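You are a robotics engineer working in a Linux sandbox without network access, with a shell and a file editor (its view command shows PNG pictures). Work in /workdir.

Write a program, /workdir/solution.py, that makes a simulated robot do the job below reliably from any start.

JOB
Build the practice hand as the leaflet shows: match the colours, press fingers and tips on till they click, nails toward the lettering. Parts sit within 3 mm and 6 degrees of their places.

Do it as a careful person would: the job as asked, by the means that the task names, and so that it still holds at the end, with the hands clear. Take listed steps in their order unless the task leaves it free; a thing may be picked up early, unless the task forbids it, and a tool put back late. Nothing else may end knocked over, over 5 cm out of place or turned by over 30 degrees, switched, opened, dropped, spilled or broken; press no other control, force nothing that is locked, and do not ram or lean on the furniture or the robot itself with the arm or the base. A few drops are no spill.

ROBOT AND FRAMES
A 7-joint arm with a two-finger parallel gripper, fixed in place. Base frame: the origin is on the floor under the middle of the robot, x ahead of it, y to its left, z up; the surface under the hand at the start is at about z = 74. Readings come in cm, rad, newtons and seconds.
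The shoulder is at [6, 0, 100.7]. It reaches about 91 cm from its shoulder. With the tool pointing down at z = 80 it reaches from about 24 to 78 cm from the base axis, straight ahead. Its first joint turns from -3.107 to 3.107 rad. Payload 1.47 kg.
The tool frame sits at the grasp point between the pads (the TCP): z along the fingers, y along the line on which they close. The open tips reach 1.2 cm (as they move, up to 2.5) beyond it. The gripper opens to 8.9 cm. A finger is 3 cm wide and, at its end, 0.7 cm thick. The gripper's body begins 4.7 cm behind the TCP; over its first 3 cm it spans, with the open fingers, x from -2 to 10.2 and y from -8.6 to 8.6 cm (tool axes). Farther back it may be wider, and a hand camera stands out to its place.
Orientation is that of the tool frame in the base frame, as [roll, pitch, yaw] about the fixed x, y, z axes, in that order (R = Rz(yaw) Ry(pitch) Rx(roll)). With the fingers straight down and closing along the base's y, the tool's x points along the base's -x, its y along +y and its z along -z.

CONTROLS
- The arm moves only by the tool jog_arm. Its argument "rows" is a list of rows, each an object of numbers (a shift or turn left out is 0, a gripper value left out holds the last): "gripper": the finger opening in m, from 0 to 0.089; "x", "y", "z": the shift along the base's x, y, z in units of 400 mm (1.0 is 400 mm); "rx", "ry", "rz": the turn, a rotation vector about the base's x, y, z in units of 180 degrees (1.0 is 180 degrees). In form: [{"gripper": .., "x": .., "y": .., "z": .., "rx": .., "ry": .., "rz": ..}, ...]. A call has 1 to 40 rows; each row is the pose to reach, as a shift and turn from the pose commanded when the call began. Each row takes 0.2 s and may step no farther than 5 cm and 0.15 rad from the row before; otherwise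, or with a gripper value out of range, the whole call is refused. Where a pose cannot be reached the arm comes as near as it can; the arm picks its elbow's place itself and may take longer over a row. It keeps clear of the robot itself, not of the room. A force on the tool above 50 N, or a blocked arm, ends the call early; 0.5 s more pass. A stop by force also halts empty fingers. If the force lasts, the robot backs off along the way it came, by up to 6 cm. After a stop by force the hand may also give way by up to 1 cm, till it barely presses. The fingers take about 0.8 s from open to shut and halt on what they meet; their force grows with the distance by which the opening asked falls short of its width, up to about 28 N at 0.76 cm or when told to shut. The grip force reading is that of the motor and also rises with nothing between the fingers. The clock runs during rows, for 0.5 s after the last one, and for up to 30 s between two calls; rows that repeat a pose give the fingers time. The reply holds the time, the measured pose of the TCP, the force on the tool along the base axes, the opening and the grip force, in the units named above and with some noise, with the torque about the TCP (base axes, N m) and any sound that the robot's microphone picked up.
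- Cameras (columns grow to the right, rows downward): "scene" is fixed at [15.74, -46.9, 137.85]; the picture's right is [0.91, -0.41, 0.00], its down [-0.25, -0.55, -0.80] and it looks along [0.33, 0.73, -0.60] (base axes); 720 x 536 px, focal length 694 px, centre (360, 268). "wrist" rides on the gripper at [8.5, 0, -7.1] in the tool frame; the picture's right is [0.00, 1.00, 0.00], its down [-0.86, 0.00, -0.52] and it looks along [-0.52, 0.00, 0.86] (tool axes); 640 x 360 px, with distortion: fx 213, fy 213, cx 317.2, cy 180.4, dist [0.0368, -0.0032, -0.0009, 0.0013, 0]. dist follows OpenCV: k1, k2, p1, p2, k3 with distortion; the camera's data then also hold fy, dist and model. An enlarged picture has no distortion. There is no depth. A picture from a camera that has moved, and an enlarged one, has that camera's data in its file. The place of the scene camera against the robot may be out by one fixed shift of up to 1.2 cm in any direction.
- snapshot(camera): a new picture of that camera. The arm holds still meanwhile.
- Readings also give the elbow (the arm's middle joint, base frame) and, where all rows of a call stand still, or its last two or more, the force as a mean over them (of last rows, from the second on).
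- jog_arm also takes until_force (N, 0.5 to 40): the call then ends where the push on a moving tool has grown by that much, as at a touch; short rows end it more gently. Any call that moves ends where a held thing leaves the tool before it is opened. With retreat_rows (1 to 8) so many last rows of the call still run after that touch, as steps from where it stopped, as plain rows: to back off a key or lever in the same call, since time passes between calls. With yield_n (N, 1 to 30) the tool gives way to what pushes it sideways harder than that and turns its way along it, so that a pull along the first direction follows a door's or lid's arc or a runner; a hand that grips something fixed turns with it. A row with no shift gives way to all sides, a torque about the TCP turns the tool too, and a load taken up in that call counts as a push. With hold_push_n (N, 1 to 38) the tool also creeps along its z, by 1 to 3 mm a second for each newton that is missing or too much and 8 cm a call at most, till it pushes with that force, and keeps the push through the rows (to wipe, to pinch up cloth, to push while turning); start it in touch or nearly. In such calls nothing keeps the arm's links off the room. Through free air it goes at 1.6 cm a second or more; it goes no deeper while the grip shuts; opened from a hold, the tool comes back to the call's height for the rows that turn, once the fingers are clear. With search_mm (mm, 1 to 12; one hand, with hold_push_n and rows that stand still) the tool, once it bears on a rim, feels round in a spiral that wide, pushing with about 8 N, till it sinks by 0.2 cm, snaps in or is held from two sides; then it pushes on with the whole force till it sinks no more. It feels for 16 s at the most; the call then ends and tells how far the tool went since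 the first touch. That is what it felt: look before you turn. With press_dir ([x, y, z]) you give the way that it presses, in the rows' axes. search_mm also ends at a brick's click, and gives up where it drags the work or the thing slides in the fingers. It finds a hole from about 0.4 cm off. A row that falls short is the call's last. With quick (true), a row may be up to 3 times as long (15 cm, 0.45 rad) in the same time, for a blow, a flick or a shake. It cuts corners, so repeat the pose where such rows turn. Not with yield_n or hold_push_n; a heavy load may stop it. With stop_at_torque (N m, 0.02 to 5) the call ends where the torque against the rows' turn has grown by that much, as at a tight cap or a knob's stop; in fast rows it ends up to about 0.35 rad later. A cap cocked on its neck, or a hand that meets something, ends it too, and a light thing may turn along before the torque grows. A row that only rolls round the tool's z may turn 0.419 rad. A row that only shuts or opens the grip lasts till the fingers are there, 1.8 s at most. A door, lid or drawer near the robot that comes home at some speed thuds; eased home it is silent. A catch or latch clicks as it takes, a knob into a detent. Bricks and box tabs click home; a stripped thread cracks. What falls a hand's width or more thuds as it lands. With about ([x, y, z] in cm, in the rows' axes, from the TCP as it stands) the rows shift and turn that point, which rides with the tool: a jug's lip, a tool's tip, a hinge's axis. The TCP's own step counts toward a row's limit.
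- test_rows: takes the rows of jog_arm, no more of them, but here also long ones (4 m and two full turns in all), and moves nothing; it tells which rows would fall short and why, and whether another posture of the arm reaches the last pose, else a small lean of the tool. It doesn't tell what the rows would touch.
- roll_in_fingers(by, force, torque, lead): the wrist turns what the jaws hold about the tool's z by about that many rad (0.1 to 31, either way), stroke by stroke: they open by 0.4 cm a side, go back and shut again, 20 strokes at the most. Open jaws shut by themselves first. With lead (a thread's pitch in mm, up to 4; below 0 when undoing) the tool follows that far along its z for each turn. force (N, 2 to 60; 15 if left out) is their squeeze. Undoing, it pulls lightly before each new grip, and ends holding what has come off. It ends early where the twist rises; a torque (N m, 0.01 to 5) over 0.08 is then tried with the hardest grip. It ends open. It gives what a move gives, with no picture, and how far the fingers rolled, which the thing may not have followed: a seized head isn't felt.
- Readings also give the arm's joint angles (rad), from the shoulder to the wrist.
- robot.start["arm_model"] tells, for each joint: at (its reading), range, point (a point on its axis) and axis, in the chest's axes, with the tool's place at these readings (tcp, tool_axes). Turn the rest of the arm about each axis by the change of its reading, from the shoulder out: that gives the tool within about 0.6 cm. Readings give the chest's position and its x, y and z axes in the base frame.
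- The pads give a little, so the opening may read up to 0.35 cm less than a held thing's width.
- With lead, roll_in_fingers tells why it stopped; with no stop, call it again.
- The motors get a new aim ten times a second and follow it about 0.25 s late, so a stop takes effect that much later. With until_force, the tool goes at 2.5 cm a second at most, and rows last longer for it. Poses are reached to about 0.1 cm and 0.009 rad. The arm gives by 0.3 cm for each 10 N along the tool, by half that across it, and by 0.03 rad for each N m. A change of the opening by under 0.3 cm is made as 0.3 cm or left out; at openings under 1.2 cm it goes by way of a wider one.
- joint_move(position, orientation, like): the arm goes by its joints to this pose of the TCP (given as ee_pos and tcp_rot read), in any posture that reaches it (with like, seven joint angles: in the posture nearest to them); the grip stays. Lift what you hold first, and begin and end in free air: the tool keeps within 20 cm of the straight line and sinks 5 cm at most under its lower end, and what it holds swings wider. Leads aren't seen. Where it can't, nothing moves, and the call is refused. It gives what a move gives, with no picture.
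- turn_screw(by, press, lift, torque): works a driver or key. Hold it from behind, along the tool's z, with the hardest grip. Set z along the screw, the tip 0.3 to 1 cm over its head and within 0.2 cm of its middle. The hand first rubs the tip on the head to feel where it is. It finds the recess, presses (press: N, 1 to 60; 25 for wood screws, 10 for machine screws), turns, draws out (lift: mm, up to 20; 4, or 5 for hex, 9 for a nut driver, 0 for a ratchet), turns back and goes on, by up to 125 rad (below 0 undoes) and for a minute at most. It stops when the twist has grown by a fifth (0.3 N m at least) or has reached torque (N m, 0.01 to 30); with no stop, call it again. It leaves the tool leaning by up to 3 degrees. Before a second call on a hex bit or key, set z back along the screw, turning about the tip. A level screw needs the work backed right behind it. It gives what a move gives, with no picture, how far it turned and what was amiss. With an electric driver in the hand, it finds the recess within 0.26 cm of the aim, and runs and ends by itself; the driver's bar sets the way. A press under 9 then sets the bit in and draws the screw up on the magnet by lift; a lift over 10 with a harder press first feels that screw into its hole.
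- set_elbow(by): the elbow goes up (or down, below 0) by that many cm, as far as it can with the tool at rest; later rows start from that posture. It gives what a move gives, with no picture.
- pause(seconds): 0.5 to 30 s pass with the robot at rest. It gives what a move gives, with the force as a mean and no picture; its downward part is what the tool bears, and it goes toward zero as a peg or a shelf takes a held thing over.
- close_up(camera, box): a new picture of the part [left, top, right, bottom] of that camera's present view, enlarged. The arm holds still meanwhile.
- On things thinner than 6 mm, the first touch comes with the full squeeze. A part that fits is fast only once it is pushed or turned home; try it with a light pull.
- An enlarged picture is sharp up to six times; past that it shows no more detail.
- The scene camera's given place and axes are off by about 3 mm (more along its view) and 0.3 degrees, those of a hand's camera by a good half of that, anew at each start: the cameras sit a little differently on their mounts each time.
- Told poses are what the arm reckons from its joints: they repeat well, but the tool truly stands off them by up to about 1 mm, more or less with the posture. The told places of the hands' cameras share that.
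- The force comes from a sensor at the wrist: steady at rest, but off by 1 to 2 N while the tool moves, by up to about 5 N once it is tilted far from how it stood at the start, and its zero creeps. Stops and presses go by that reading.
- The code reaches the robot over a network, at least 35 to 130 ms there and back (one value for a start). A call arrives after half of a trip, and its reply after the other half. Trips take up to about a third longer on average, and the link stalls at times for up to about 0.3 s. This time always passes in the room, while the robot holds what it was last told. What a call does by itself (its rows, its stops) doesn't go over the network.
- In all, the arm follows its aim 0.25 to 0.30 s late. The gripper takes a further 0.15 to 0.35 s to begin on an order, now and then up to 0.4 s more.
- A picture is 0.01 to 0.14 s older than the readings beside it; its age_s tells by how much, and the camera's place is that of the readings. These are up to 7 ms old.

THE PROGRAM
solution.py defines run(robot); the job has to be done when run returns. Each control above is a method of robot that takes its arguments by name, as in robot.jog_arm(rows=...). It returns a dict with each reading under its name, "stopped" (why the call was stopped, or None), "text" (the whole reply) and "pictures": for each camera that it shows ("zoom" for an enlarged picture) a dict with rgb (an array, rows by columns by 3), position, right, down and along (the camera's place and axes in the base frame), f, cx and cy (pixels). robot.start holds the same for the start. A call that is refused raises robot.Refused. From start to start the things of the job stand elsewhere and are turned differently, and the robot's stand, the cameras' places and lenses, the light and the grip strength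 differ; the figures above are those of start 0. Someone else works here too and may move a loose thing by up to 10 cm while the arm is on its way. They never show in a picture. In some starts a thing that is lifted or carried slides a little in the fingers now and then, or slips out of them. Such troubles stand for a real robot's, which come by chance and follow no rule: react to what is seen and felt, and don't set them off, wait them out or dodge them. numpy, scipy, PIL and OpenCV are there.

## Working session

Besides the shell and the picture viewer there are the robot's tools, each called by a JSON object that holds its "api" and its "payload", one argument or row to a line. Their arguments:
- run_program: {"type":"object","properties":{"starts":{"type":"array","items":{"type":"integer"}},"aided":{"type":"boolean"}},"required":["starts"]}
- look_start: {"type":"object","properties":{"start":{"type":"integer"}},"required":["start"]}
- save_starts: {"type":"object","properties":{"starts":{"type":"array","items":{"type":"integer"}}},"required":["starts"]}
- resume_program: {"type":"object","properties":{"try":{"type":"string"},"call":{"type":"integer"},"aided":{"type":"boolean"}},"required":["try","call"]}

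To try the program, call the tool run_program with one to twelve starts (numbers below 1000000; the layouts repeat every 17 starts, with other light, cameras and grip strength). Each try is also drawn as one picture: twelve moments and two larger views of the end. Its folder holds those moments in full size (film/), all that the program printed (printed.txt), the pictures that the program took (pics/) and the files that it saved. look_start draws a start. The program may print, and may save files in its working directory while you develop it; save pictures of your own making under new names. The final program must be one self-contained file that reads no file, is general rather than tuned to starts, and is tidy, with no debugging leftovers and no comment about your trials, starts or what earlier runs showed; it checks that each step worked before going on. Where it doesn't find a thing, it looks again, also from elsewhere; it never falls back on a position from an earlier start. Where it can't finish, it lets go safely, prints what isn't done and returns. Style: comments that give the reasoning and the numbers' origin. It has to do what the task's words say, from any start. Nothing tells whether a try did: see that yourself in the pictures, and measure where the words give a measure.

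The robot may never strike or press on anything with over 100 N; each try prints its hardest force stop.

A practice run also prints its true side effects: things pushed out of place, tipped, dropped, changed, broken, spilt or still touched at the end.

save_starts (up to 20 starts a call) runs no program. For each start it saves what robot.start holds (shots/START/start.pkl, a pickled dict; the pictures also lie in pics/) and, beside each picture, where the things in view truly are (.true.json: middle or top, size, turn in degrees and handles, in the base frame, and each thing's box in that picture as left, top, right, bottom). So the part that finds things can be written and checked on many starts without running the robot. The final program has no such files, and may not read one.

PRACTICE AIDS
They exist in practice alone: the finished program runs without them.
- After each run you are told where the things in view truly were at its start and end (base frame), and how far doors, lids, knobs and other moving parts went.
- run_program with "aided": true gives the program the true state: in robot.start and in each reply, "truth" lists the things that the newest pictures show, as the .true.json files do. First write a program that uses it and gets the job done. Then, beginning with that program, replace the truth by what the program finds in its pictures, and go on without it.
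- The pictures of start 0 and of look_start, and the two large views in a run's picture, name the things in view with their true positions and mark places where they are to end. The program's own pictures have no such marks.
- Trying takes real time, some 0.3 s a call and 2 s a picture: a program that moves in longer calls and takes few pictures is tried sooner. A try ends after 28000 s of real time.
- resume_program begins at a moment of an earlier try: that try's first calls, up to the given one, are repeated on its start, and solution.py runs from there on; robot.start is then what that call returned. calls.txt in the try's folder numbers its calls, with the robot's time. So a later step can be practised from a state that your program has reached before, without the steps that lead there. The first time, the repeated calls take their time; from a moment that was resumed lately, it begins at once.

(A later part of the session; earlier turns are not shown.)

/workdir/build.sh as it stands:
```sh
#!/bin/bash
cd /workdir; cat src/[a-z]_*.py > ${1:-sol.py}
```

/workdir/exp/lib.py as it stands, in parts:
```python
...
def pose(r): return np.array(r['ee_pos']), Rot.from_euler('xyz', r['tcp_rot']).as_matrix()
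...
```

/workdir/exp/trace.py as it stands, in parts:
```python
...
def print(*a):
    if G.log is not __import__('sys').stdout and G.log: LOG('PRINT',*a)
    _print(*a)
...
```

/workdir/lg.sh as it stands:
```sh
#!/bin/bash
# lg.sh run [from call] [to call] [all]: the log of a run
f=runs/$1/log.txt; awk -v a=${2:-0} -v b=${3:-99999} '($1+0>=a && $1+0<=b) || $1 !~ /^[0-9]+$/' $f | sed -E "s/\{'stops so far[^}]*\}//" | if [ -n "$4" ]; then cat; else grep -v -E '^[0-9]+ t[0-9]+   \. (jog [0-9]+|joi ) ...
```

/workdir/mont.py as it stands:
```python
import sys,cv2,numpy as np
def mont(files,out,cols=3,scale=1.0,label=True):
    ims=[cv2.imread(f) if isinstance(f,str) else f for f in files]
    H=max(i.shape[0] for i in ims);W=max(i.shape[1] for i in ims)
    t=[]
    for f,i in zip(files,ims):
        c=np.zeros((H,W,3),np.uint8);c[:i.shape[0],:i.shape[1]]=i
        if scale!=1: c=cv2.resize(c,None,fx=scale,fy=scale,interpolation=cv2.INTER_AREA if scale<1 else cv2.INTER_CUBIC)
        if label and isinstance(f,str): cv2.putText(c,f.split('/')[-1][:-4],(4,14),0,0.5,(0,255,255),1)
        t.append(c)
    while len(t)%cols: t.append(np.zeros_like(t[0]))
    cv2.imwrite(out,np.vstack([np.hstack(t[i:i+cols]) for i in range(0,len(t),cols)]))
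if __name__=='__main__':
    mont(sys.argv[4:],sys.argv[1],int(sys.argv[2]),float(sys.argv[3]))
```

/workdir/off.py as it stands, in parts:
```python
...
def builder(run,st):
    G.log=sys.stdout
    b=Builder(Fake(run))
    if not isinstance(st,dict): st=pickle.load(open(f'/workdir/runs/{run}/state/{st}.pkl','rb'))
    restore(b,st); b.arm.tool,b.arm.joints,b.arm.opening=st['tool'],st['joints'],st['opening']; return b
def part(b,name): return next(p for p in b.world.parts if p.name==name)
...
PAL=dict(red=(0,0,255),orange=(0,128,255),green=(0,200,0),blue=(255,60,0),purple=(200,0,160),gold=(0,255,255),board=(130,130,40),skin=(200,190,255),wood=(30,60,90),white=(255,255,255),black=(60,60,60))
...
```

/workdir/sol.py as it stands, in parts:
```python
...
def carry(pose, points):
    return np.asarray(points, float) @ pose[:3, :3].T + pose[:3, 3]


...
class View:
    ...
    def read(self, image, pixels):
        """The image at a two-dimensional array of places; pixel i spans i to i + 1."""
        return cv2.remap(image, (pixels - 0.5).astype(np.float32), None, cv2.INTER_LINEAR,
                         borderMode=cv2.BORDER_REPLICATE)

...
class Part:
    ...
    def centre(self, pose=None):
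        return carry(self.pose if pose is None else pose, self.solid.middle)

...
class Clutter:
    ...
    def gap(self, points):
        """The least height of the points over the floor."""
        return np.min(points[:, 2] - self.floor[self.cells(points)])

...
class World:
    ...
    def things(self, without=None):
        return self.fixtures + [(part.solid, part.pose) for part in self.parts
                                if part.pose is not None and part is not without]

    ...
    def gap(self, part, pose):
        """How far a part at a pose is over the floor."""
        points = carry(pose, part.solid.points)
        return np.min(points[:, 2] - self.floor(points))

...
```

```bash
cd /workdir; ./lg.sh 021_start6 905 950 all;  ./lg.sh 021_start6 255 287 all
```

```text
905 t1083   . jog 2  [18.21 51.07 96.66] F [-0.1 0.6 -0.2] o 3.16 0.10   
906 t1084   . jog 1  [18.22 51.08 96.65] F [-0.1 0.5 -0.3] o 3.16 0.00   
907 t1087   . jog 11  [16.96 55.65 92.69] F [-0.1 0.7 -0.3] o 3.16 0.20   
907 t1087 cfm travelled 11 [1.4 0.3 -0.0 1.8 0.1 1.0 0.7] [-0.2 0.0 0.3 -0.0 -0.1 0.0 0.1]
908 t1088   . jog 1  [16.96 55.58 93.71] F [-0.1 0.5 -0.5] o 3.16 0.10   
909 t1091   . jog 13 {'until_force': 4.0} [17.00 55.60 89.23] F [-0.2 -0.1 0.6] o 3.16 0.00  stopped in row 11: FORCE 
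909 t1091 PRINT Trying again: the hand touched something over the red tip
909 t1091   == step red tip 21 cpu 50
910 t1092   . pau  {'seconds': 0.5} [17.00 55.58 89.23] F [-0.2 0.2 0.2] o 3.16 0.00   
912 t1092 confirm red tip q 0.79 v1 moved [0.01 0.16 0.02] 0.5 T(0) d[0.04 0.13 -0.13] tilt 6/1 yaw 33/31
912 t1092 seated red tip [0.21 0.34 0.01] [5.9 -0.6 -6.8] T(0) d[0.04 0.13 -0.13] tilt 6/1 yaw 33/31
913 t1094   . jog 3  [17.02 55.55 93.20] F [-0.4 0.4 -0.3] o 3.16 0.10   
914 t1094   . jog 1  [17.03 55.58 93.23] F [-0.3 0.5 -0.1] o 3.16 0.00   
915 t1095   . jog 1  [17.03 55.76 92.82] F [-0.1 0.3 0.2] o 3.16 0.00   
915 t1095 cfm travelled 1 [1.4 0.3 -0.0 1.8 0.1 1.0 0.7] [-0.2 0.0 0.2 -0.0 -0.1 -0.0 0.1]
916 t1096   . jog 1  [16.94 55.67 93.81] F [0.2 0.4 -0.2] o 3.16 0.10   
917 t1099   . jog 13 {'until_force': 4.0} [16.98 55.71 89.33] F [-0.1 0.1 0.7] o 3.16 0.20  stopped in row 11: FORCE 
917 t1099 PRINT Trying again: the hand touched something over the red tip
917 t1099   == step red tip 22 cpu 51
918 t1100   . pau  {'seconds': 0.5} [16.97 55.72 89.34] F [-0.2 0.3 0.3] o 3.16 0.10   
920 t1100 confirm red tip q 0.82 v1 moved [0.06 0.09 -0.01] 0.4 T(0) d[0.10 0.21 -0.14] tilt 6/1 yaw 33/31
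920 t1100 seated red tip [0.30 0.38 -0.00] [6.3 -0.4 -6.7] T(0) d[0.10 0.21 -0.14] tilt 6/1 yaw 33/31
921 t1101   . jog 2  [16.96 55.73 92.34] F [0.0 0.5 -0.8] o 3.16 0.10   
922 t1104   . jog 11  [18.28 51.10 94.60] F [0.0 0.6 -0.5] o 3.16 0.00   
922 t1104  travelled 11 [1.3 0.2 0.0 1.9 -0.0 1.1 -0.4] [-0.3 0.0 0.3 -0.0 -0.1 0.0 0.0]
923 t1105   . pau  {'seconds': 0.5} [18.26 51.11 94.63] F [0.2 0.5 -0.3] o 3.16 0.00   
924 t1105 confirm red tip q 0.57 v1 moved [-0.03 -0.22 -0.02] 0.9 T(0) d[0.07 -0.01 -0.16] tilt 6/1 yaw 32/31
924 t1105 seated red tip [0.30 0.38 -0.00] [6.3 -0.4 -6.7] T(0) d[0.10 0.21 -0.14] tilt 6/1 yaw 33/31
925 t1108   . jog 9  [17.04 52.63 96.31] F [-0.3 0.3 -0.4] o 3.16 0.10   
926 t1110   . jog 9  [15.55 54.12 98.00] F [-0.5 0.4 -0.5] o 3.16 0.10   
926 t1110  travelled 18 [1.3 0.1 0.2 1.9 -0.2 1.0 -2.4] [-0.4 0.0 0.4 -0.0 -0.1 0.0 0.1]
927 t1112   . pau  {'seconds': 0.5} [15.56 54.13 98.02] F [-0.3 0.5 -0.6] o 3.16 0.00   
928 t1112 confirm red tip q 0.49 v1 moved [-0.01 0.02 -0.01] 0.3 T(0) d[0.09 0.23 -0.15] tilt 6/1 yaw 33/31
928 t1112 PRINT Trying again: the red tip is not on its seat
928 t1112   == step red tip 23 cpu 51
929 t1114   . jog 6  [23.24 57.51 103.33] F [0.4 0.5 0.3] o 3.16 0.00   
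929 t1114 cfm travelled 6 [1.1 0.6 0.2 1.0 0.1 1.7 -2.1] [-0.1 0.0 0.3 0.0 -0.1 -0.0 0.1]
930 t1115   . pau  {'seconds': 0.5} [23.25 57.52 103.27] F [0.5 0.2 -0.1] o 3.16 0.00   
933 t1115 confirm red tip q 0.63 v1 moved [0.02 -0.15 0.27] 6.3 T(0) d[0.12 0.06 0.13] tilt 0/1 yaw 32/31
933 t1115 grasp red tip shift merit -3.95 lean 25 camz -0.42 w 2.12 open 3.32 q [1.4 0.3 0.1 1.9 -0.6 0.8 -1.5]
934 t1116   . jog 1  [23.26 57.52 103.27] F [0.5 0.2 -0.1] o 3.16 0.10   
935 t1118   . jog 9  [16.21 55.59 96.46] F [-0.6 0.1 -0.7] o 3.16 0.00   
935 t1118  travelled 9 [1.5 0.2 0.0 1.9 -0.5 1.0 -1.6] [-0.3 0.0 0.3 -0.0 -0.1 0.0 0.1]
936 t1120   . pau  {'seconds': 0.5} [16.20 55.60 96.50] F [-0.6 0.3 -0.9] o 3.16 0.00   
937 t1120 confirm red tip q 0.81 v1 moved [-0.01 -0.05 -0.17] 4.5 T(0) d[0.11 0.01 -0.03] tilt 0/1 yaw 28/31
937 t1120 grasp red tip shift merit -3.97 lean 25 camz -0.42 w 2.12 open 3.32 q [1.4 0.3 0.1 2.0 -0.6 0.7 -1.7]
938 t1121   . jog 2  [16.24 55.37 95.38] F [-1.1 0.5 -0.8] o 3.16 0.00   
939 t1124   . jog 15 {'until_force': 4.0} [16.18 55.40 88.33] F [-0.7 0.5 -0.9] o 3.16 0.00   
940 t1126   . jog 1  [16.22 55.37 88.29] F [-0.6 0.2 -0.8] o 2.12 28.00   
941 t1128   . jog 6  [16.19 55.37 98.38] F [-0.7 0.2 -3.0] o 2.12 27.60   
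942 t1129   . pau  {'seconds': 0.5} [16.18 55.37 98.36] F [-0.8 0.3 -3.0] o 2.12 27.90   
943 t1129 held red tip q 0.52 slid [0.03 0.06 0.02] turned [1.1 0.4 -0.4] T(0) d[-0.39 -0.23 0.21] tilt 1/47 yaw 27/32
943 t1129 held red tip q 0.60 slid [-0.00 -0.07 -0.11] turned [-3.9 -18.2 -8.8] T(0) d[-0.35 -0.36 0.34] tilt 18/47 yaw 38/32
943 t1129   == step red tip 24 cpu 51
944 t1132   . jog 12  [20.80 53.42 100.87] F [-0.6 0.4 -3.0] o 2.12 27.90   
945 t1135   . jog 12  [25.24 51.77 100.45] F [-0.3 0.7 -2.8] o 2.12 27.90   
946 t1138   . jog 11  [29.23 50.97 101.41] F [-0.1 0.3 -2.6] o 2.12 27.80   
947 t1141   . jog 11  [31.44 52.86 85.40] F [0.8 -2.9 1.9] o 2.08 28.00  stopped in row 11: the force on the tool passed its limit at 84 N (the readings  
947 t1141 PRINT Trying again: stopped in row 11: the force on the tool passed its limit at 84 N (the readings are from after the stop); the commanded pose is now the measured one
947 t1141   == step red tip 25 cpu 52
948 t1143   . jog 2  [30.99 52.34 85.18] F [-0.2 0.2 -1.9] o 2.12 28.00  stopped in row 2: the force on the tool passed its limit at 63 N (the readings a 
948 t1143 PRINT Trying again: stopped in row 2: the force on the tool passed its limit at 63 N (the readings are from after the stop); the commanded pose is now the measured one
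948 t1143   == step red tip 26 cpu 52
949 t1144   . jog 2  [30.48 51.51 84.36] F [0.3 -1.4 0.5] o 2.16 27.50  stopped in row 2: the force on the tool passed its limit at 62 N (the readings a 
949 t1144 PRINT Trying again: stopped in row 2: the force on the tool passed its limit at 62 N (the readings are from after the stop); the commanded pose is now the measured one
949 t1144   == step red tip 27 cpu 52
950 t1146   . jog 2  [30.46 51.53 84.36] F [0.2 -1.8 0.8] o 2.16 28.10  stopped in row 2: the force on the tool passed its limit at 64 N (the readings a 
950 t1146 PRINT Trying again: stopped in row 2: the force on the tool passed its limit at 64 N (the readings are from after the stop); the commanded pose is now the measured one
950 t1146   == step red tip 28 cpu 53
255 t307   . pau  {'seconds': 0.5} [22.29 48.41 82.81] F [0.0 0.2 0.0] o 3.36 0.00   
256 t307 confirm red tip q 0.73 v1 moved [-0.03 0.01 -0.01] 1.4 T(0) d[0.00 0.00 0.03] tilt 0/0 yaw 33/32
256 t307 grasp red tip fit merit -0.41 lean 0 camz 0.00 w 2.12 open 3.32 q [1.3 0.4 -0.1 2.1 0.0 0.6 0.6]
257 t308   . jog 1  [22.29 48.56 82.83] F [-0.1 0.2 -0.2] o 3.40 0.10   
258 t312   . jog 13 {'until_force': 4.0} [22.32 48.50 76.79] F [0.1 0.3 -0.2] o 3.36 0.10   
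259 t313   . jog 1  [22.32 48.51 76.82] F [0.0 0.4 0.2] o 2.08 28.20   
260 t314   . jog 2  [22.33 48.47 79.74] F [0.2 0.3 -0.3] o 2.08 28.10   
261 t315   . pau  {'seconds': 0.5} [22.34 48.49 79.76] F [0.2 0.3 -0.3] o 2.08 27.90   
262 t315 held red tip q 0.92 slid [0.00 0.01 -0.01] turned [-0.5 0.4 1.0] T(0) d[0.02 -0.01 -0.02] tilt 1/0 yaw 32/32
262 t315   == step red tip 6 cpu 24
263 t317   . jog 7  [11.10 50.96 93.64] F [-0.4 0.5 -0.2] o 2.08 27.60   
263 t317 cfm travelled 7 [1.5 0.1 0.0 2.0 -0.1 1.0 0.8] [-0.2 0.0 0.2 -0.0 -0.0 0.0 0.0]
264 t318   . pau  {'seconds': 0.5} [11.11 50.91 93.59] F [-0.2 0.3 -0.4] o 2.08 27.60   
265 t318 cfm base q 0.96 v1 moved [0.01 -0.04 0.00] 0.1 T(0) d[0.00 -0.07 -0.00] tilt 0/0 yaw 39/39
266 t318 confirm red finger q 0.97 v1 moved [-0.04 0.02 0.00] 0.2 T(0) d[-0.02 -0.04 -0.07] tilt 0/0 yaw 39/156
267 t320   . jog 3  [16.97 55.65 90.34] F [-0.2 0.3 0.0] o 2.08 27.90   
267 t320 cfm travelled 3 [1.4 0.4 -0.0 1.7 0.0 1.0 0.7] [-0.1 0.0 0.2 0.0 -0.1 -0.0 0.0]
268 t321   . pau  {'seconds': 0.5} [16.98 55.57 90.26] F [-0.1 0.3 -0.2] o 2.08 28.00   
269 t321 held red tip q 0.92 slid [0.00 0.00 -0.00] turned [-0.3 0.3 -0.2] T(0) d[0.03 0.00 -0.02] tilt 1/0 yaw 40/39
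270 t321 confirm red finger q 0.95 v1 moved [-0.01 0.03 -0.01] 0.0 T(0) d[-0.03 -0.02 -0.08] tilt 0/0 yaw 39/156
271 t323   . jog 3 {'until_force': 5.0} [16.91 55.61 89.22] F [0.0 0.4 -0.4] o 2.08 27.90   
272 t324   . pau  {'seconds': 0.5} [16.93 55.61 89.25] F [0.1 0.1 -0.4] o 2.08 27.40   
273 t326   . jog 7 {'until_force': 5.0} [16.89 55.65 88.61] F [-0.4 0.0 1.0] o 2.08 27.90  stopped in row 5: FORCE 
273 t326 slid [-0.06 0.03 0.84]
274 t327   . jog 5 {'hold_push_n': 12} [16.81 55.70 88.25] F [-3.2 -4.5 10.8] o 2.08 27.40 [-0.19 0.08 0.00]  
274 t327 pushed 12 [-0.14 0.08 0.48]
275 t329   . jog 5 {'hold_push_n': 14} [16.75 55.72 88.18] F [-3.8 -6.3 13.6] o 2.08 28.10 [-0.23 0.08 0.00]  
275 t329 pushed 14 [-0.22 0.10 0.41] 0
276 t330   . jog 5 {'hold_push_n': 20} [16.73 55.73 88.04] F [-5.1 -8.8 19.6] o 2.08 27.70 [-0.22 0.06 0.01]  
276 t330 pushed 20 [-0.24 0.13 0.27] 0
277 t332   . jog 5 {'hold_push_n': 26} [16.79 55.83 87.53] F [-3.8 -8.3 21.5] o 2.08 28.00 [-0.23 0.04 0.02]  
277 t332 pushed 26 [-0.17 0.24 -0.24] 0
278 t334   . jog 5 {'hold_push_n': 32} [16.78 55.91 87.09] F [-5.2 -13.8 31.0] o 2.08 28.10 [-0.32 -0.03 0.03]  
278 t334 pushed 32 [-0.17 0.32 -0.68] 0
279 t335   . jog 5 {'hold_push_n': 38} [16.73 55.90 87.00] F [-5.8 -17.0 36.6] o 2.08 28.00 [-0.41 0.04 0.04]  
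279 t335 pushed 38 [-0.22 0.31 -0.77] 0
280 t337   . jog 5 {'hold_push_n': 38} [16.91 55.94 86.13] F [-3.0 -11.8 31.8] o 2.12 28.10 [-0.45 0.07 0.06]  {'heard': 'snap'}
280 t337 pushed 38 [-0.05 0.34 -1.64] 1
281 t339   . jog 8 {'hold_push_n': 3} [17.08 55.79 86.20] F [1.6 1.2 3.2] o 2.12 27.40 [0.05 0.00 0.04]  
281 t339 eased [0.12 0.19 -1.57] 1
282 t341   . jog 1  [17.11 55.77 86.20] F [0.2 0.3 -0.2] o 3.08 0.10   
283 t342   . jog 3  [16.94 55.63 90.88] F [-0.3 0.2 -0.3] o 3.08 0.00   
283 t342   == step red tip 7 cpu 24
284 t343   . pau  {'seconds': 0.5} [16.94 55.66 90.88] F [0.0 0.2 -0.1] o 3.08 0.20   
286 t343 confirm red tip q 0.81 v1 moved [0.13 -0.14 -0.00] 0.9 T(0) d[-0.07 -0.10 -0.12] tilt 1/4 yaw 39/32
286 t343 seated red tip [0.01 -0.17 -0.00] [0.6 0.1 -0.7] T(0) d[-0.07 -0.10 -0.12] tilt 1/4 yaw 39/32
286 t343 ==== build orange finger 1 cpu 24
287 t345   . jog 2  [16.93 55.62 92.93] F [0.1 0.1 -0.4] o 3.08 0.00   
```

```bash
cd /workdir; ./lg.sh 021_start4 | grep -E "====|grasp|PRINT|set down|== step red tip (1|2|3) " | cut -c1-150 | head -60; ls runs/021_start4/state | sort -n | tr '\n' ' '
```

```text
55 t44 ==== build ring 1 cpu 12
61 t51 grasp ring fit merit 0.19 lean 16 camz -0.14 w 4.40 open 5.60 q [1.5 0.6 0.2 1.9 -0.6 0.6 -0.8]
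65 t56 grasp ring fit merit 0.21 lean 14 camz -0.12 w 4.40 open 5.60 q [1.5 0.6 0.2 1.9 -0.5 0.6 -0.8]
87 t82 ==== build palm 1 cpu 13
92 t85 grasp palm fit merit -1.40 lean 30 camz 0.50 w 3.20 open 4.80 q [1.4 1.1 0.2 1.0 0.1 0.6 -0.6]
96 t90 grasp palm fit merit -1.40 lean 30 camz 0.50 w 3.20 open 4.80 q [1.4 1.1 0.2 1.0 0.1 0.6 -0.5]
118 t115 ==== build red finger 1 cpu 15
124 t121 grasp red finger stand merit 0.34 lean 29 camz -0.49 w 2.14 open 3.33 q [0.7 0.7 0.0 1.6 -0.2 1.3 -0.2]
128 t126 grasp red finger stand merit 0.34 lean 29 camz -0.49 w 2.14 open 3.33 q [0.7 0.7 0.0 1.6 -0.2 1.3 -0.2]
140 t144 set down [-0.01 0.00 0.07]
148 t154 grasp red finger fit merit -0.42 lean 0 camz -0.00 w 2.14 open 3.33 q [1.1 0.4 0.1 2.1 -0.1 0.6 -1.2]
152 t158 grasp red finger fit merit -0.42 lean 0 camz 0.00 w 2.14 open 3.33 q [1.0 0.4 0.1 2.1 -0.1 0.6 -1.2]
177 t186 ==== build red tip 1 cpu 17
189 t197 grasp purple tip shift merit -3.59 lean 1 camz -0.01 w 1.73 open 2.93 q [0.6 0.4 0.0 2.1 -0.0 0.6 -0.4]
193 t202 grasp purple tip shift merit -3.61 lean 1 camz 0.01 w 1.73 open 2.93 q [0.6 0.4 0.0 2.1 -0.0 0.6 -0.5]
199 t209   == step red tip 2 cpu 19
204 t217 set down [0.02 -0.09 -0.12]
206 t219   == step red tip 3 cpu 20
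216 t229 grasp purple finger stand merit 0.26 lean 26 camz -0.44 w 1.74 open 2.54 q [0.7 0.5 -0.0 1.9 0.5 1.0 0.7]
220 t234 grasp purple finger stand merit 0.27 lean 27 camz -0.45 w 1.74 open 2.54 q [0.7 0.5 -0.0 1.9 0.5 1.0 0.7]
232 t251 set down [0.03 -0.03 0.05]
245 t265 grasp orange finger shift merit -2.93 lean 2 camz 0.04 w 1.90 open 3.10 q [0.7 0.4 0.0 2.2 -0.0 0.6 -0.0]
249 t270 grasp orange finger shift merit -2.90 lean 1 camz 0.02 w 1.90 open 3.10 q [0.7 0.4 0.0 2.2 -0.0 0.6 -0.0]
261 t287 set down [-0.05 -0.03 -0.06]
282 t308 grasp orange tip stand merit -1.16 lean 47 camz -0.73 w 1.88 open 3.08 q [0.5 0.2 0.1 2.6 2.5 0.5 0.3]
287 t316 grasp orange tip stand merit -1.42 lean 48 camz -0.74 w 1.88 open 3.08 q [0.5 0.2 0.1 2.6 2.5 0.5 0.3]
300 t337 set down [-0.04 0.02 0.10]
312 t348 grasp blue finger stand merit 0.69 lean 27 camz -0.46 w 1.90 open 3.10 q [0.8 0.5 -0.0 2.0 0.6 0.9 0.8]
316 t353 grasp blue finger stand merit 0.69 lean 26 camz -0.44 w 1.90 open 3.10 q [0.8 0.5 -0.0 2.0 0.6 0.9 0.8]
330 t375 set down [-0.01 -0.03 0.05]
344 t389 grasp blue finger shift merit -3.38 lean 0 camz -0.00 w 1.90 open 3.10 q [0.8 0.4 -0.0 2.2 0.0 0.6 0.1]
348 t393 grasp blue finger shift merit -3.39 lean 0 camz -0.00 w 1.90 open 3.10 q [0.8 0.4 -0.0 2.2 0.0 0.6 0.0]
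359 t408 set down [0.10 0.02 -0.01]
371 t417 grasp blue finger shift merit -3.03 lean 0 camz -0.00 w 1.90 open 3.10 q [0.8 0.3 0.1 2.2 -0.0 0.6 -0.7]
375 t421 grasp blue finger shift merit -3.03 lean 0 camz -0.00 w 1.90 open 3.10 q [0.8 0.3 0.1 2.2 -0.0 0.6 -0.7]
386 t434 set down [-0.03 0.05 -0.04]
398 t444 grasp blue finger shift merit -3.41 lean 0 camz -0.00 w 1.90 open 3.10 q [0.8 0.3 0.1 2.2 -0.0 0.6 -0.7]
402 t448 grasp blue finger shift merit -3.04 lean 0 camz -0.00 w 1.90 open 3.10 q [0.8 0.3 0.1 2.2 -0.0 0.6 -0.7]
413 t462 set down [0.00 -0.02 -0.01]
425 t471 grasp blue finger shift merit -3.38 lean 0 camz -0.00 w 1.90 open 3.10 q [0.8 0.3 0.0 2.2 -0.0 0.6 -0.1]
429 t474 grasp blue finger shift merit -3.40 lean 0 camz -0.00 w 1.90 open 3.10 q [0.8 0.3 0.0 2.2 -0.0 0.6 -0.2]
440 t488 set down [-0.03 0.05 -0.03]
452 t497 grasp blue finger shift merit -3.38 lean 0 camz -0.00 w 1.90 open 3.10 q [0.8 0.3 -0.0 2.2 0.0 0.6 0.0]
456 t501 grasp blue finger shift merit -3.38 lean 0 camz -0.00 w 1.90 open 3.10 q [0.8 0.3 0.0 2.2 -0.0 0.6 -0.0]
467 t516 set down [0.02 0.04 -0.01]
479 t525 grasp blue finger shift merit -3.16 lean 0 camz -0.00 w 1.90 open 3.10 q [0.8 0.3 0.1 2.2 -0.0 0.6 -0.7]
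483 t530 grasp blue finger shift merit -3.41 lean 0 camz -0.00 w 1.90 open 3.10 q [0.8 0.3 0.1 2.2 -0.0 0.6 -0.8]
494 t544 set down [0.05 0.02 0.00]
506 t553 grasp blue finger shift merit -3.38 lean 0 camz -0.00 w 1.90 open 3.10 q [0.8 0.3 0.0 2.2 -0.0 0.6 -0.1]
510 t556 grasp blue finger shift merit -3.39 lean 0 camz -0.00 w 1.90 open 3.10 q [0.8 0.3 0.0 2.2 -0.0 0.6 -0.2]
521 t570 set down [0.06 -0.02 -0.05]
533 t579 grasp blue finger shift merit -3.38 lean 0 camz -0.00 w 1.90 open 3.10 q [0.8 0.3 -0.0 2.2 0.0 0.6 0.0]
537 t584 grasp blue finger shift merit -3.38 lean 0 camz -0.00 w 1.90 open 3.10 q [0.8 0.3 0.0 2.2 -0.0 0.6 -0.0]
548 t599 set down [0.06 0.01 -0.03]
560 t610 grasp blue finger shift merit -3.38 lean 0 camz -0.00 w 1.90 open 3.10 q [0.8 0.3 -0.0 2.2 0.0 0.6 0.0]
564 t614 grasp blue finger shift merit -3.38 lean 0 camz -0.00 w 1.90 open 3.10 q [0.8 0.3 0.0 2.2 -0.0 0.6 -0.0]
575 t629 set down [-0.00 0.02 -0.02]
587 t638 grasp blue finger shift merit -3.16 lean 0 camz -0.00 w 1.90 open 3.10 q [0.8 0.3 0.1 2.2 -0.0 0.6 -0.7]
591 t643 grasp blue finger shift merit -3.41 lean 0 camz -0.00 w 1.90 open 3.10 q [0.8 0.3 0.1 2.2 -0.0 0.6 -0.8]
602 t657 set down [0.06 0.05 -0.03]
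55.pkl 71.pkl 84.pkl 87.pkl 102.pkl 115.pkl 118.pkl 134.pkl 142.pkl 158.pkl 174.pkl 177.pkl 199.pkl 206.pkl 226.pkl 234.pkl 255.pkl 263.pkl 293.pkl 302.pkl 322.pkl 332.pkl 354.pkl 361.pkl 381.pkl 388.pkl 408.pkl 415.pkl 435.pkl 442.pkl 462.pkl 469.pkl 489.pkl 496.pkl 516.pkl 523.pkl 543.pkl 550.pkl 570.pkl 577.pkl 597.pkl 604.pkl 624.pkl 631.pkl 651.pkl 658.pkl 678.pkl 685.pkl 705.pkl 712.pkl 732.pkl 739.pkl 759.pkl 766.pkl 786.pkl 793.pkl 
```

```bash
cd /workdir; ./lg.sh 021_start15 | grep -E "====|grasp|PRINT|set down" | cut -c1-150 | head -50; ls runs/021_start15/state | sort -n | tr '\n' ' '; ./lg.sh 021_start13 0 60 | cut -c1-170
```

```text
41 t28 ==== build ring 1 cpu 11
46 t44 grasp ring fit merit -0.28 lean 15 camz 0.27 w 4.40 open 5.60 q [1.5 1.2 -0.0 0.9 -0.0 0.8 0.2]
50 t50 grasp ring fit merit -0.27 lean 17 camz 0.28 w 4.40 open 5.60 q [1.5 1.2 -0.0 0.9 -0.1 0.8 0.3]
72 t77 ==== build palm 1 cpu 12
77 t82 grasp palm shift merit -5.47 lean 45 camz 0.71 w 7.40 open 8.80 q [1.3 1.1 0.2 1.0 0.6 0.6 -1.2]
81 t87 grasp palm shift merit -5.47 lean 45 camz 0.71 w 7.40 open 8.80 q [1.3 1.1 0.2 1.0 0.6 0.6 -1.2]
94 t106 set down [-0.01 -0.01 -0.09]
103 t116 grasp palm fit merit -0.01 lean 0 camz -0.00 w 3.20 open 4.80 q [1.5 0.8 0.0 1.4 -0.0 1.0 -0.1]
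107 t122 grasp palm fit merit -0.01 lean 0 camz 0.00 w 3.20 open 4.80 q [1.5 0.8 0.0 1.4 -0.0 1.0 -0.1]
129 t148 ==== build red finger 1 cpu 15
135 t156 grasp red finger stand merit 0.03 lean 30 camz -0.49 w 2.14 open 3.33 q [0.6 0.7 0.0 1.8 -1.0 0.4 -1.7]
139 t162 grasp red finger stand merit 0.06 lean 28 camz -0.47 w 2.14 open 3.33 q [0.5 0.7 0.1 1.8 -0.9 0.4 -1.7]
152 t184 set down [0.01 -0.02 0.06]
160 t193 grasp red finger fit merit -0.39 lean 0 camz -0.00 w 2.14 open 3.33 q [1.5 0.8 0.0 1.4 -0.0 0.9 -0.1]
164 t198 grasp red finger fit merit -0.41 lean 0 camz -0.00 w 2.14 open 3.33 q [1.5 0.8 0.0 1.4 -0.0 0.9 -0.2]
189 t227 ==== build red tip 1 cpu 18
195 t234 grasp red tip stand merit -0.06 lean 28 camz -0.48 w 2.12 open 3.32 q [0.7 0.4 -0.0 2.0 0.4 1.1 0.5]
199 t240 grasp red tip stand merit 0.21 lean 32 camz -0.52 w 2.12 open 3.32 q [0.7 0.5 -0.0 2.0 0.4 1.1 0.5]
211 t258 set down [-0.01 -0.07 0.09]
219 t266 grasp red tip fit merit -0.41 lean 0 camz 0.00 w 2.12 open 3.32 q [1.0 0.6 0.1 1.8 -0.0 0.7 -0.6]
223 t270 grasp red tip fit merit -0.41 lean 0 camz 0.00 w 2.12 open 3.32 q [1.0 0.6 0.1 1.8 -0.1 0.7 -0.7]
251 t304 ==== build orange finger 1 cpu 20
262 t316 grasp purple tip stand merit -0.26 lean 21 camz -0.36 w 1.73 open 2.93 q [0.6 0.9 -0.0 1.2 0.1 1.4 0.3]
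266 t321 grasp purple tip stand merit -0.88 lean 31 camz -0.51 w 1.73 open 2.93 q [0.5 1.2 -0.0 0.8 0.2 1.7 0.3]
278 t339 set down [0.01 0.04 -0.09]
291 t354 grasp blue finger stand merit 0.71 lean 25 camz -0.42 w 1.90 open 3.10 q [0.6 0.7 0.0 1.6 -0.1 1.2 -0.2]
295 t360 grasp blue finger stand merit 0.71 lean 25 camz -0.43 w 1.90 open 3.10 q [0.6 0.7 0.0 1.6 -0.1 1.3 -0.2]
308 t381 set down [0.03 0.04 -0.06]
322 t396 grasp blue finger shift merit -3.39 lean 0 camz 0.00 w 1.90 open 3.10 q [0.7 0.6 0.0 1.8 -0.0 0.8 -0.0]
326 t400 grasp blue finger shift merit -3.39 lean 0 camz -0.00 w 1.90 open 3.10 q [0.7 0.6 0.0 1.8 -0.0 0.8 -0.1]
337 t415 set down [0.02 0.05 -0.05]
349 t425 grasp blue finger shift merit -3.38 lean 0 camz 0.00 w 1.90 open 3.10 q [0.7 0.6 0.0 1.8 0.0 0.8 -0.0]
353 t431 grasp blue finger shift merit -3.38 lean 0 camz -0.00 w 1.90 open 3.10 q [0.7 0.6 0.0 1.8 -0.0 0.8 -0.0]
364 t447 set down [-0.00 0.06 -0.07]
376 t457 grasp green tip stand merit -0.24 lean 28 camz -0.48 w 1.88 open 3.08 q [0.7 0.8 -0.0 1.4 0.2 1.4 0.3]
380 t462 grasp green tip stand merit -0.24 lean 26 camz -0.44 w 1.88 open 3.08 q [0.7 0.8 -0.0 1.4 0.1 1.4 0.2]
393 t481 set down [-0.05 0.03 0.07]
407 t497 grasp green tip shift merit -3.04 lean 0 camz -0.00 w 1.88 open 3.08 q [0.6 0.7 -0.1 1.7 0.1 0.8 0.6]
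411 t502 grasp green tip shift merit -3.04 lean 0 camz 0.00 w 1.88 open 3.08 q [0.6 0.7 -0.0 1.7 0.0 0.8 0.5]
422 t516 set down [0.03 0.02 -0.02]
429 t523 grasp orange finger stand merit 0.19 lean 28 camz -0.47 w 1.90 open 3.10 q [0.6 0.9 0.0 1.2 -0.0 1.5 -0.0]
433 t529 PRINT Trying again: too little room to take the orange finger that way
444 t541 grasp purple tip shift merit -3.49 lean 0 camz -0.00 w 1.73 open 2.93 q [0.9 0.3 -0.2 2.2 0.1 0.6 2.0]
448 t545 grasp purple tip shift merit -3.49 lean 0 camz -0.00 w 1.73 open 2.93 q [0.9 0.3 -0.2 2.2 0.1 0.6 2.1]
461 t565 set down [0.07 0.07 -0.04]
473 t577 grasp purple tip shift merit -3.27 lean 0 camz 0.00 w 1.73 open 2.93 q [0.8 0.5 -0.1 1.9 0.0 0.7 0.6]
477 t583 grasp purple tip shift merit -3.42 lean 0 camz 0.00 w 1.73 open 2.93 q [0.8 0.5 -0.0 1.9 0.0 0.7 0.4]
488 t598 set down [0.02 -0.02 -0.02]
500 t611 grasp green tip shift merit -3.42 lean 0 camz -0.00 w 1.88 open 3.08 q [0.7 0.7 -0.1 1.6 0.1 0.8 1.1]
504 t617 grasp green tip shift merit -3.42 lean 0 camz 0.00 w 1.88 open 3.08 q [0.7 0.7 -0.1 1.6 0.1 0.8 1.1]
41.pkl 56.pkl 69.pkl 72.pkl 87.pkl 96.pkl 113.pkl 126.pkl 129.pkl 145.pkl 154.pkl 170.pkl 186.pkl 189.pkl 205.pkl 213.pkl 229.pkl 248.pkl 251.pkl 272.pkl 280.pkl 301.pkl 310.pkl 332.pkl 339.pkl 359.pkl 366.pkl 386.pkl 395.pkl 417.pkl 424.pkl 433.pkl 454.pkl 463.pkl 483.pkl 490.pkl 510.pkl 518.pkl 539.pkl 546.pkl 566.pkl 576.pkl 598.pkl 605.pkl 625.pkl 632.pkl 652.pkl 659.pkl 679.pkl 687.pkl 708.pkl 715.pkl 735.pkl 742.pkl 762.pkl 769.pkl 789.pkl 797.pkl 817.pkl 825.pkl 845.pkl 853.pkl 873.pkl 1 t1   . pau  {'seconds': 0.5} [21.77 43.50 102.76] F [0.1 -0.1 0.0] o 8.88 0.00   
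3 t2   . jog 1  [21.76 43.47 103.75] F [0.1 0.0 -0.4] o 8.88 0.10   
4 t4   . jog 9  [22.89 49.54 107.14] F [0.1 -0.2 -0.2] o 8.88 0.00   
5 t7   . jog 9  [23.72 56.97 106.88] F [0.0 -0.3 -0.6] o 8.88 0.10   
6 t8   . pau  {'seconds': 0.5} [23.72 56.95 106.92] F [0.1 0.1 0.0] o 8.88 0.10   
8 t9   . jog 1  [23.72 56.95 106.92] F [0.1 0.1 0.1] o 3.96 0.00   
9 t10   . pau  {'seconds': 0.5} [23.72 56.95 106.92] F [0.1 0.0 0.1] o 3.96 0.00   
10 t10 jaws 0.75 [0.17 0.04 0.16]
11 t12   . jog 1  [23.72 56.95 106.92] F [0.0 0.0 0.0] o 8.88 0.00   
11 t12 calibrated True [8.45 -0.05 -7.16] [1.08 1.04 1.06]
12 t13   . pau  {'seconds': 0.5} [23.72 56.95 106.92] F [0.1 0.0 -0.2] o 8.88 0.00   
14 t15   . jog 5  [18.14 72.41 106.92] F [0.1 0.0 -0.1] o 8.88 0.20   
15 t16   . pau  {'seconds': 0.5} [18.16 72.41 106.92] F [0.1 0.1 -0.2] o 8.88 0.00   
21 t18   . jog 4  [3.22 73.43 106.90] F [0.1 0.1 -0.1] o 8.88 0.10   
22 t19   . pau  {'seconds': 0.5} [3.27 73.43 106.89] F [0.0 0.0 0.1] o 8.88 0.10   
28 t22   . jog 8  [30.57 60.32 108.93] F [0.0 0.1 -0.3] o 8.88 0.10   
29 t24   . jog 7  [44.99 38.00 106.88] F [0.1 0.2 0.1] o 8.88 0.00   
30 t25   . pau  {'seconds': 0.5} [45.01 38.04 106.89] F [0.2 0.1 -0.1] o 8.88 0.00   
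36 t26   . jog 4  [33.56 46.98 106.87] F [0.0 -0.1 -0.2] o 8.88 0.00   
37 t27   . pau  {'seconds': 0.5} [33.56 46.96 106.88] F [0.2 -0.2 -0.1] o 8.88 0.00   
42 t27 recognise base [0.79, 0.78] T(0) d[0.06 0.06 -0.25] tilt 0/0 yaw 155/156
42 t27 lettering 0.21199954
42 t27 recognise ring [1.0, 1.0, 0.77, 0.5] T(0) d[0.05 0.09 -0.12] tilt 18/17 yaw 122/122
42 t27 rested ring 1.00 [-0.02 -0.00 0.04]
42 t27 recognise palm [0.94] T(0) d[-0.01 0.02 -0.14] tilt 94/94 yaw 165/164
42 t27 rested palm 0.95 [0.02 0.01 0.11]
42 t27 recognise red finger [0.9, 0.58, 0.46] T(0) d[0.03 0.03 -0.06] tilt 93/94 yaw -72/-70
42 t27 rested red finger 0.90 [-0.01 0.00 0.02]
42 t27 recognise orange finger [0.95, 0.32, 0.31, 0.26] T(0) d[-0.00 0.06 -0.05] tilt 89/91 yaw 162/-24
42 t27 rested orange finger 0.92 [-0.02 0.00 0.06]
42 t27 recognise green finger [0.89] T(0) d[-0.03 0.02 -0.21] tilt 88/91 yaw -34/-31
42 t27 rested green finger 0.93 [-0.01 0.06 0.18]
42 t27 recognise blue finger [0.7] T(0) d[0.08 0.06 -0.13] tilt 92/91 yaw 20/111
42 t27 rested blue finger 0.72 [-0.03 0.00 0.05]
42 t27 recognise purple finger [0.94] T(0) d[0.00 0.04 -0.13] tilt 94/92 yaw 119/127
42 t27 rested purple finger 0.94 [0.02 0.01 0.06]
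42 t27 recognise red tip [0.5, 0.45, 0.39, 0.33] T(0) d[-0.19 0.16 0.53] tilt 89/93 yaw -57/-71
42 t27 recognise orange tip [0.87, 0.83, 0.71, 0.41] T(0) d[0.02 -0.04 0.10] tilt 96/92 yaw 101/120
42 t27 rested orange tip 0.86 [0.00 0.00 0.03]
42 t27 recognise green tip [0.69, 0.41, 0.37, 0.33] T(0) d[-0.01 0.03 0.05] tilt 91/92 yaw 77/75
42 t27 rested green tip 0.69 [0.00 -0.01 0.00]
42 t27 recognise blue tip [0.89, 0.89, 0.88, 0.56] T(0) d[0.10 0.11 -0.05] tilt 93/92 yaw 175/178
42 t27 rested blue tip 0.90 [-0.02 -0.02 0.01]
42 t27 recognise purple tip [0.75, 0.75, 0.7, 0.31] T(0) d[0.04 0.07 -0.01] tilt 93/92 yaw -70/-60
42 t27 rested purple tip 0.75 [-0.00 0.00 0.04]
43 t39   . jog 2  [39.28 42.56 106.81] F [-0.3 0.4 -0.2] o 8.88 0.00   
44 t40   . pau  {'seconds': 0.5} [39.31 42.55 106.82] F [0.1 0.0 -0.2] o 8.88 0.10   
49 t40 recognise red tip [0.44, 0.36] T(0) d[0.23 -0.08 0.19] tilt 83/93 yaw -29/-71
50 t43   . jog 4  [24.64 44.09 106.94] F [0.1 0.1 -0.2] o 8.88 0.00   
51 t44   . pau  {'seconds': 0.5} [24.64 44.09 106.93] F [0.0 0.1 -0.2] o 8.88 0.00   
56 t44 recognise red tip [0.72, 0.6, 0.51] T(0) d[-0.16 0.14 0.17] tilt 93/93 yaw -79/-71
56 t44 rested red tip 0.74 [0.06 -0.02 -0.10]
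56 t44 survey
56 t44 ==== build ring 1 cpu 12
57 t48   . jog 10  [22.96 73.86 88.15] F [0.3 0.5 0.2] o 8.88 0.00   
58 t49   . pau  {'seconds': 0.5} [22.92 73.84 88.10] F [0.2 0.0 0.0] o 8.88 0.00   
```

```bash
cd /workdir; ls runs/021_start4/ov | sed -n 1,60p | tr '\n' ' '; ls runs/021_start4/pics | head -5; ls runs/021_start4/pics | wc -l; ls runs/021_start15/pics | sed -n 95,125p | tr '\n' ' '; ls runs/021_start13/pics | sed -n 35,50p | tr '\n' ' '
```

```text
0055_survey_0.jpg 0055_survey_1.jpg 0055_survey_10.jpg 0055_survey_11.jpg 0055_survey_12.jpg 0055_survey_13.jpg 0055_survey_14.jpg 0055_survey_15.jpg 0055_survey_16.jpg 0055_survey_17.jpg 0055_survey_18.jpg 0055_survey_19.jpg 0055_survey_2.jpg 0055_survey_20.jpg 0055_survey_21.jpg 0055_survey_3.jpg 0055_survey_4.jpg 0055_survey_5.jpg 0055_survey_6.jpg 0055_survey_7.jpg 0055_survey_8.jpg 0055_survey_9.jpg 0061_c_ring_0.jpg 0065_c_ring_0.jpg 0071_h_ring_0.jpg 0078_h_ring_0.jpg 0079_c_base_0.jpg 0087_c_ring_0.jpg 0102_h_palm_0.jpg 0109_h_palm_0.jpg 0110_c_base_0.jpg 0124_c_purple-tip_0.jpg 0124_c_red-finger_0.jpg 0128_c_red-finger_0.jpg 0134_h_red-finger_0.jpg 0138_h_red-finger_0.jpg 0148_c_red-finger_0.jpg 0152_c_red-finger_0.jpg 0158_h_red-finger_0.jpg 0165_h_red-finger_0.jpg 0166_c_palm_0.jpg 0177_c_red-finger_0.jpg 0184_c_orange-finger_0.jpg 0184_c_purple-finger_0.jpg 0184_c_purple-tip_0.jpg 0184_c_red-tip_0.jpg 0189_c_orange-finger_0.jpg 0189_c_purple-finger_0.jpg 0189_c_purple-tip_0.jpg 0189_c_red-tip_0.jpg 0193_c_purple-tip_0.jpg 0199_h_purple-tip_0.jpg 0202_h_purple-tip_0.jpg 0211_c_orange-finger_0.jpg 0211_c_orange-tip_0.jpg 0211_c_purple-finger_0.jpg 0211_c_purple-tip_0.jpg 0211_c_red-tip_0.jpg 0216_c_orange-finger_0.jpg 0216_c_orange-tip_0.jpg 000_scene.json
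000_scene.png
000_wrist.json
000_wrist.png
002_zoom.json
574
132_zoom.json 132_zoom.png 136_zoom.json 136_zoom.png 137_zoom.json 137_zoom.png 140_zoom.json 140_zoom.png 141_zoom.json 141_zoom.png 149_zoom.json 149_zoom.png 150_zoom.json 150_zoom.png 155_zoom.json 155_zoom.png 156_zoom.json 156_zoom.png 157_zoom.json 157_zoom.png 161_zoom.json 161_zoom.png 168_zoom.json 168_zoom.png 174_zoom.json 174_zoom.png 183_zoom.json 183_zoom.png 184_zoom.json 184_zoom.png 185_zoom.json 036_zoom.json 036_zoom.png 037_zoom.json 037_zoom.png 038_zoom.json 038_zoom.png 039_zoom.json 039_zoom.png 042_zoom.json 042_zoom.png 043_zoom.json 043_zoom.png 044_zoom.json 044_zoom.png 045_zoom.json 045_zoom.png 
```

```bash
cd /workdir; python3 mont.py /tmp/m.png 2 1.2 runs/021_start4/pics/183_zoom.png runs/021_start4/pics/184_zoom.png runs/021_start4/pics/3[34][0-9]_zoom.png 2>&1 | tail -1; ls runs/021_start15/pics/25*png runs/021_start13/pics/06*png;  python3 mont.py /tmp/m2.png 2 1.2 runs/021_start15/pics/25[5-9]_zoom.png runs/021_start13/pics/06[01]_zoom.png runs/021_start13/pics/059_zoom.png
```

```text
AttributeError: 'NoneType' object has no attribute 'shape'
runs/021_start13/pics/061_zoom.png
runs/021_start13/pics/062_zoom.png
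runs/021_start13/pics/065_zoom.png
runs/021_start13/pics/067_zoom.png
runs/021_start13/pics/068_zoom.png
runs/021_start15/pics/250_zoom.png
runs/021_start15/pics/255_zoom.png
```

View /tmp/m.png

```text
The path /tmp/m.png does not exist. Please provide a valid path.
```

View /tmp/m2.png

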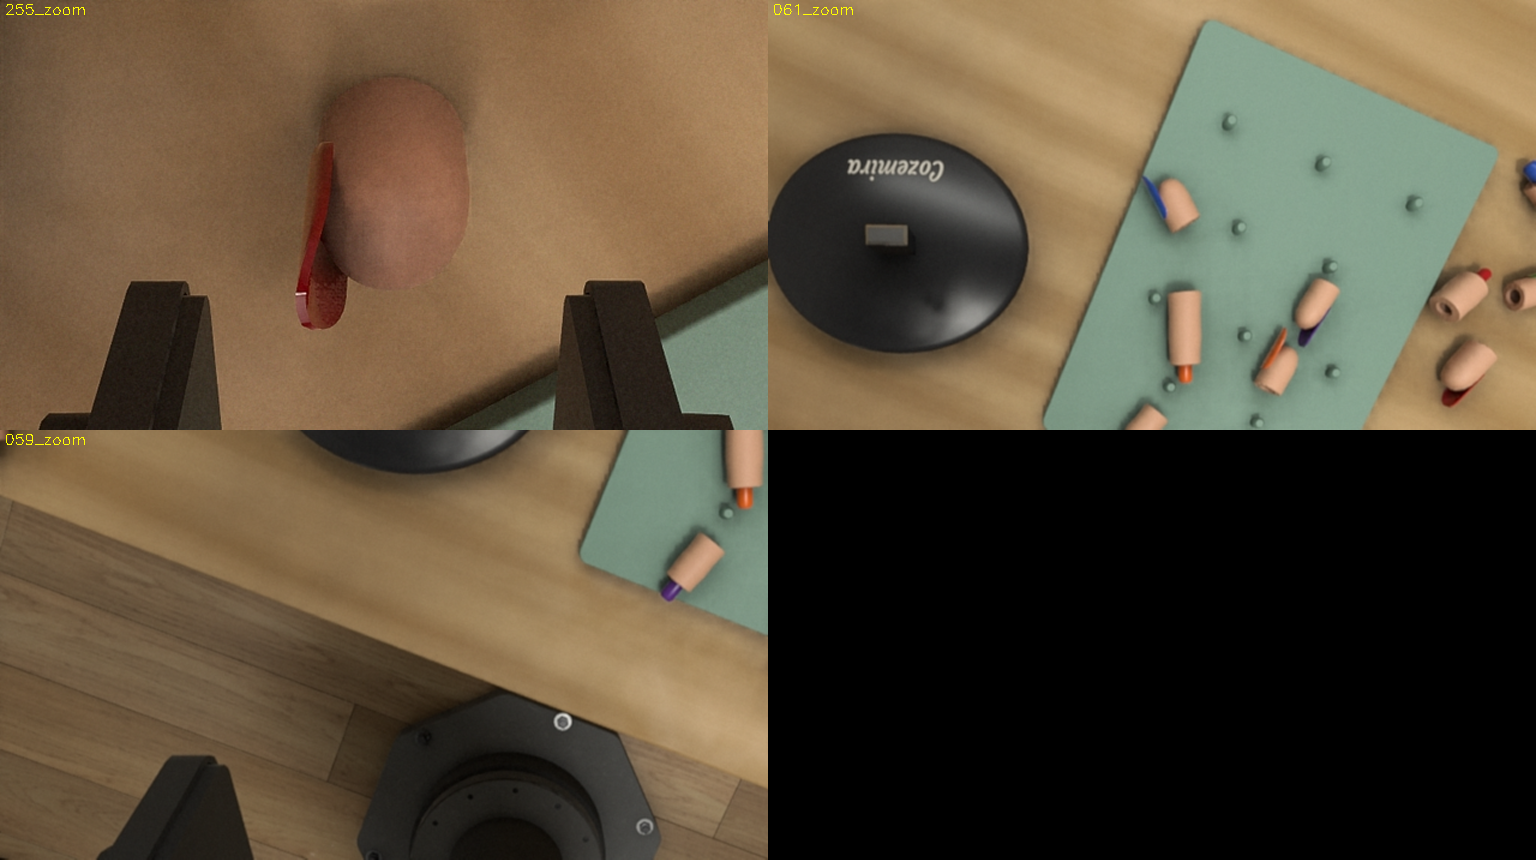

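```bash
cd /workdir; ./build.sh; cat >> off.py <<'EOF'
def plan_view(b,centre,half=10,px=640,extra=(),name=None):
    """schematic top view: x up, y left"""
    im=np.full((px,px,3),(90,150,190),np.uint8); k=px/2/half
    def P(p): p=np.asarray(p); return np.round(16*np.stack([px/2-(p[...,1]-centre[1])*k,px/2-(p[...,0]-centre[0])*k],-1)).astype(np.int32)
    pieces=[]
    for so,T in b.world.boards+b.world.things():
        for col,c in zip(so.colours,so.corners): c=carry(T,c); pieces.append((c[:,2].max(),col,c))
    for z,col,c in sorted(pieces,key=lambda t:t[0]):
        h=cv2.convexHull(P(c)); cv2.fillConvexPoly(im,h,PAL.get(col,(90,90,90)),cv2.LINE_AA,4); cv2.polylines(im,[h],True,(0,0,0),1,cv2.LINE_AA,4)
    for so,T in extra:
        for c in so.corners: cv2.polylines(im,[cv2.convexHull(P(carry(T,c)))],True,(255,255,255),1,cv2.LINE_AA,4)
    if name: cv2.imwrite(name,im)
    return im
EOF
cat > /tmp/a.py <<'EOF'
from off import *
ims=[]
for run,call,nm in (('021_start4',199,'red tip'),('021_start4',354,'red tip'),('021_start15',272,'orange finger'),('021_start15',424,'orange finger'),('021_start13',sorted(int(f[:-4]) for f in os.listdir('runs/021_start13/state'))[2],'ring')):
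    b=builder(run,call); p=part(b,nm); ims.append(plan_view(b,p.centre(),12 if nm!='ring' else 22,500))
    print(run,call,nm,p.centre(),'axis',p.pose[:3,2],'nail',-p.pose[:3,1],'gap',b.world.gap(p,p.pose))
ims.append(ims[0]*0)
cv2.imwrite('/tmp/m.png',np.vstack([np.hstack(ims[:3]),np.hstack(ims[3:])]))
EOF
python3 -c "exec(open('/tmp/a.py').read())"; python3 mont.py /tmp/m2.png 2 1.1 runs/021_start4/ov/0184_c_red-tip_0.jpg runs/021_start4/ov/0184_c_orange-finger_0.jpg $(ls runs/021_start15/ov/*_c_orange-finger_0.jpg | sed -n '2p;9p') $(ls runs/021_start13/ov/*_c_ring_0.jpg | head -1)
```

```text
021_start4 199 red tip [47.07 34.45 74.99] axis [ 0.97  0.25 -0.02] nail [ 0.24 -0.95 -0.22] gap 0.008807446080609793
021_start4 354 red tip [47.04 34.49 74.96] axis [ 0.96  0.27 -0.01] nail [ 0.26 -0.94 -0.2 ] gap -0.023654785206517204
021_start15 272 orange finger [50.09 30.99 74.88] axis [0.79 0.61 0.08] nail [ 0.02 -0.15  0.99] gap -0.2715523879477644
021_start15 424 orange finger [50.11 30.97 74.91] axis [0.8  0.59 0.13] nail [-0.3   0.2   0.93] gap -0.38052319614118346
021_start13 66 ring [24.31 80.14 75.25] axis [0.23 0.16 0.96] nail [ 0.82  0.5  -0.28] gap -0.009693093637665129
```

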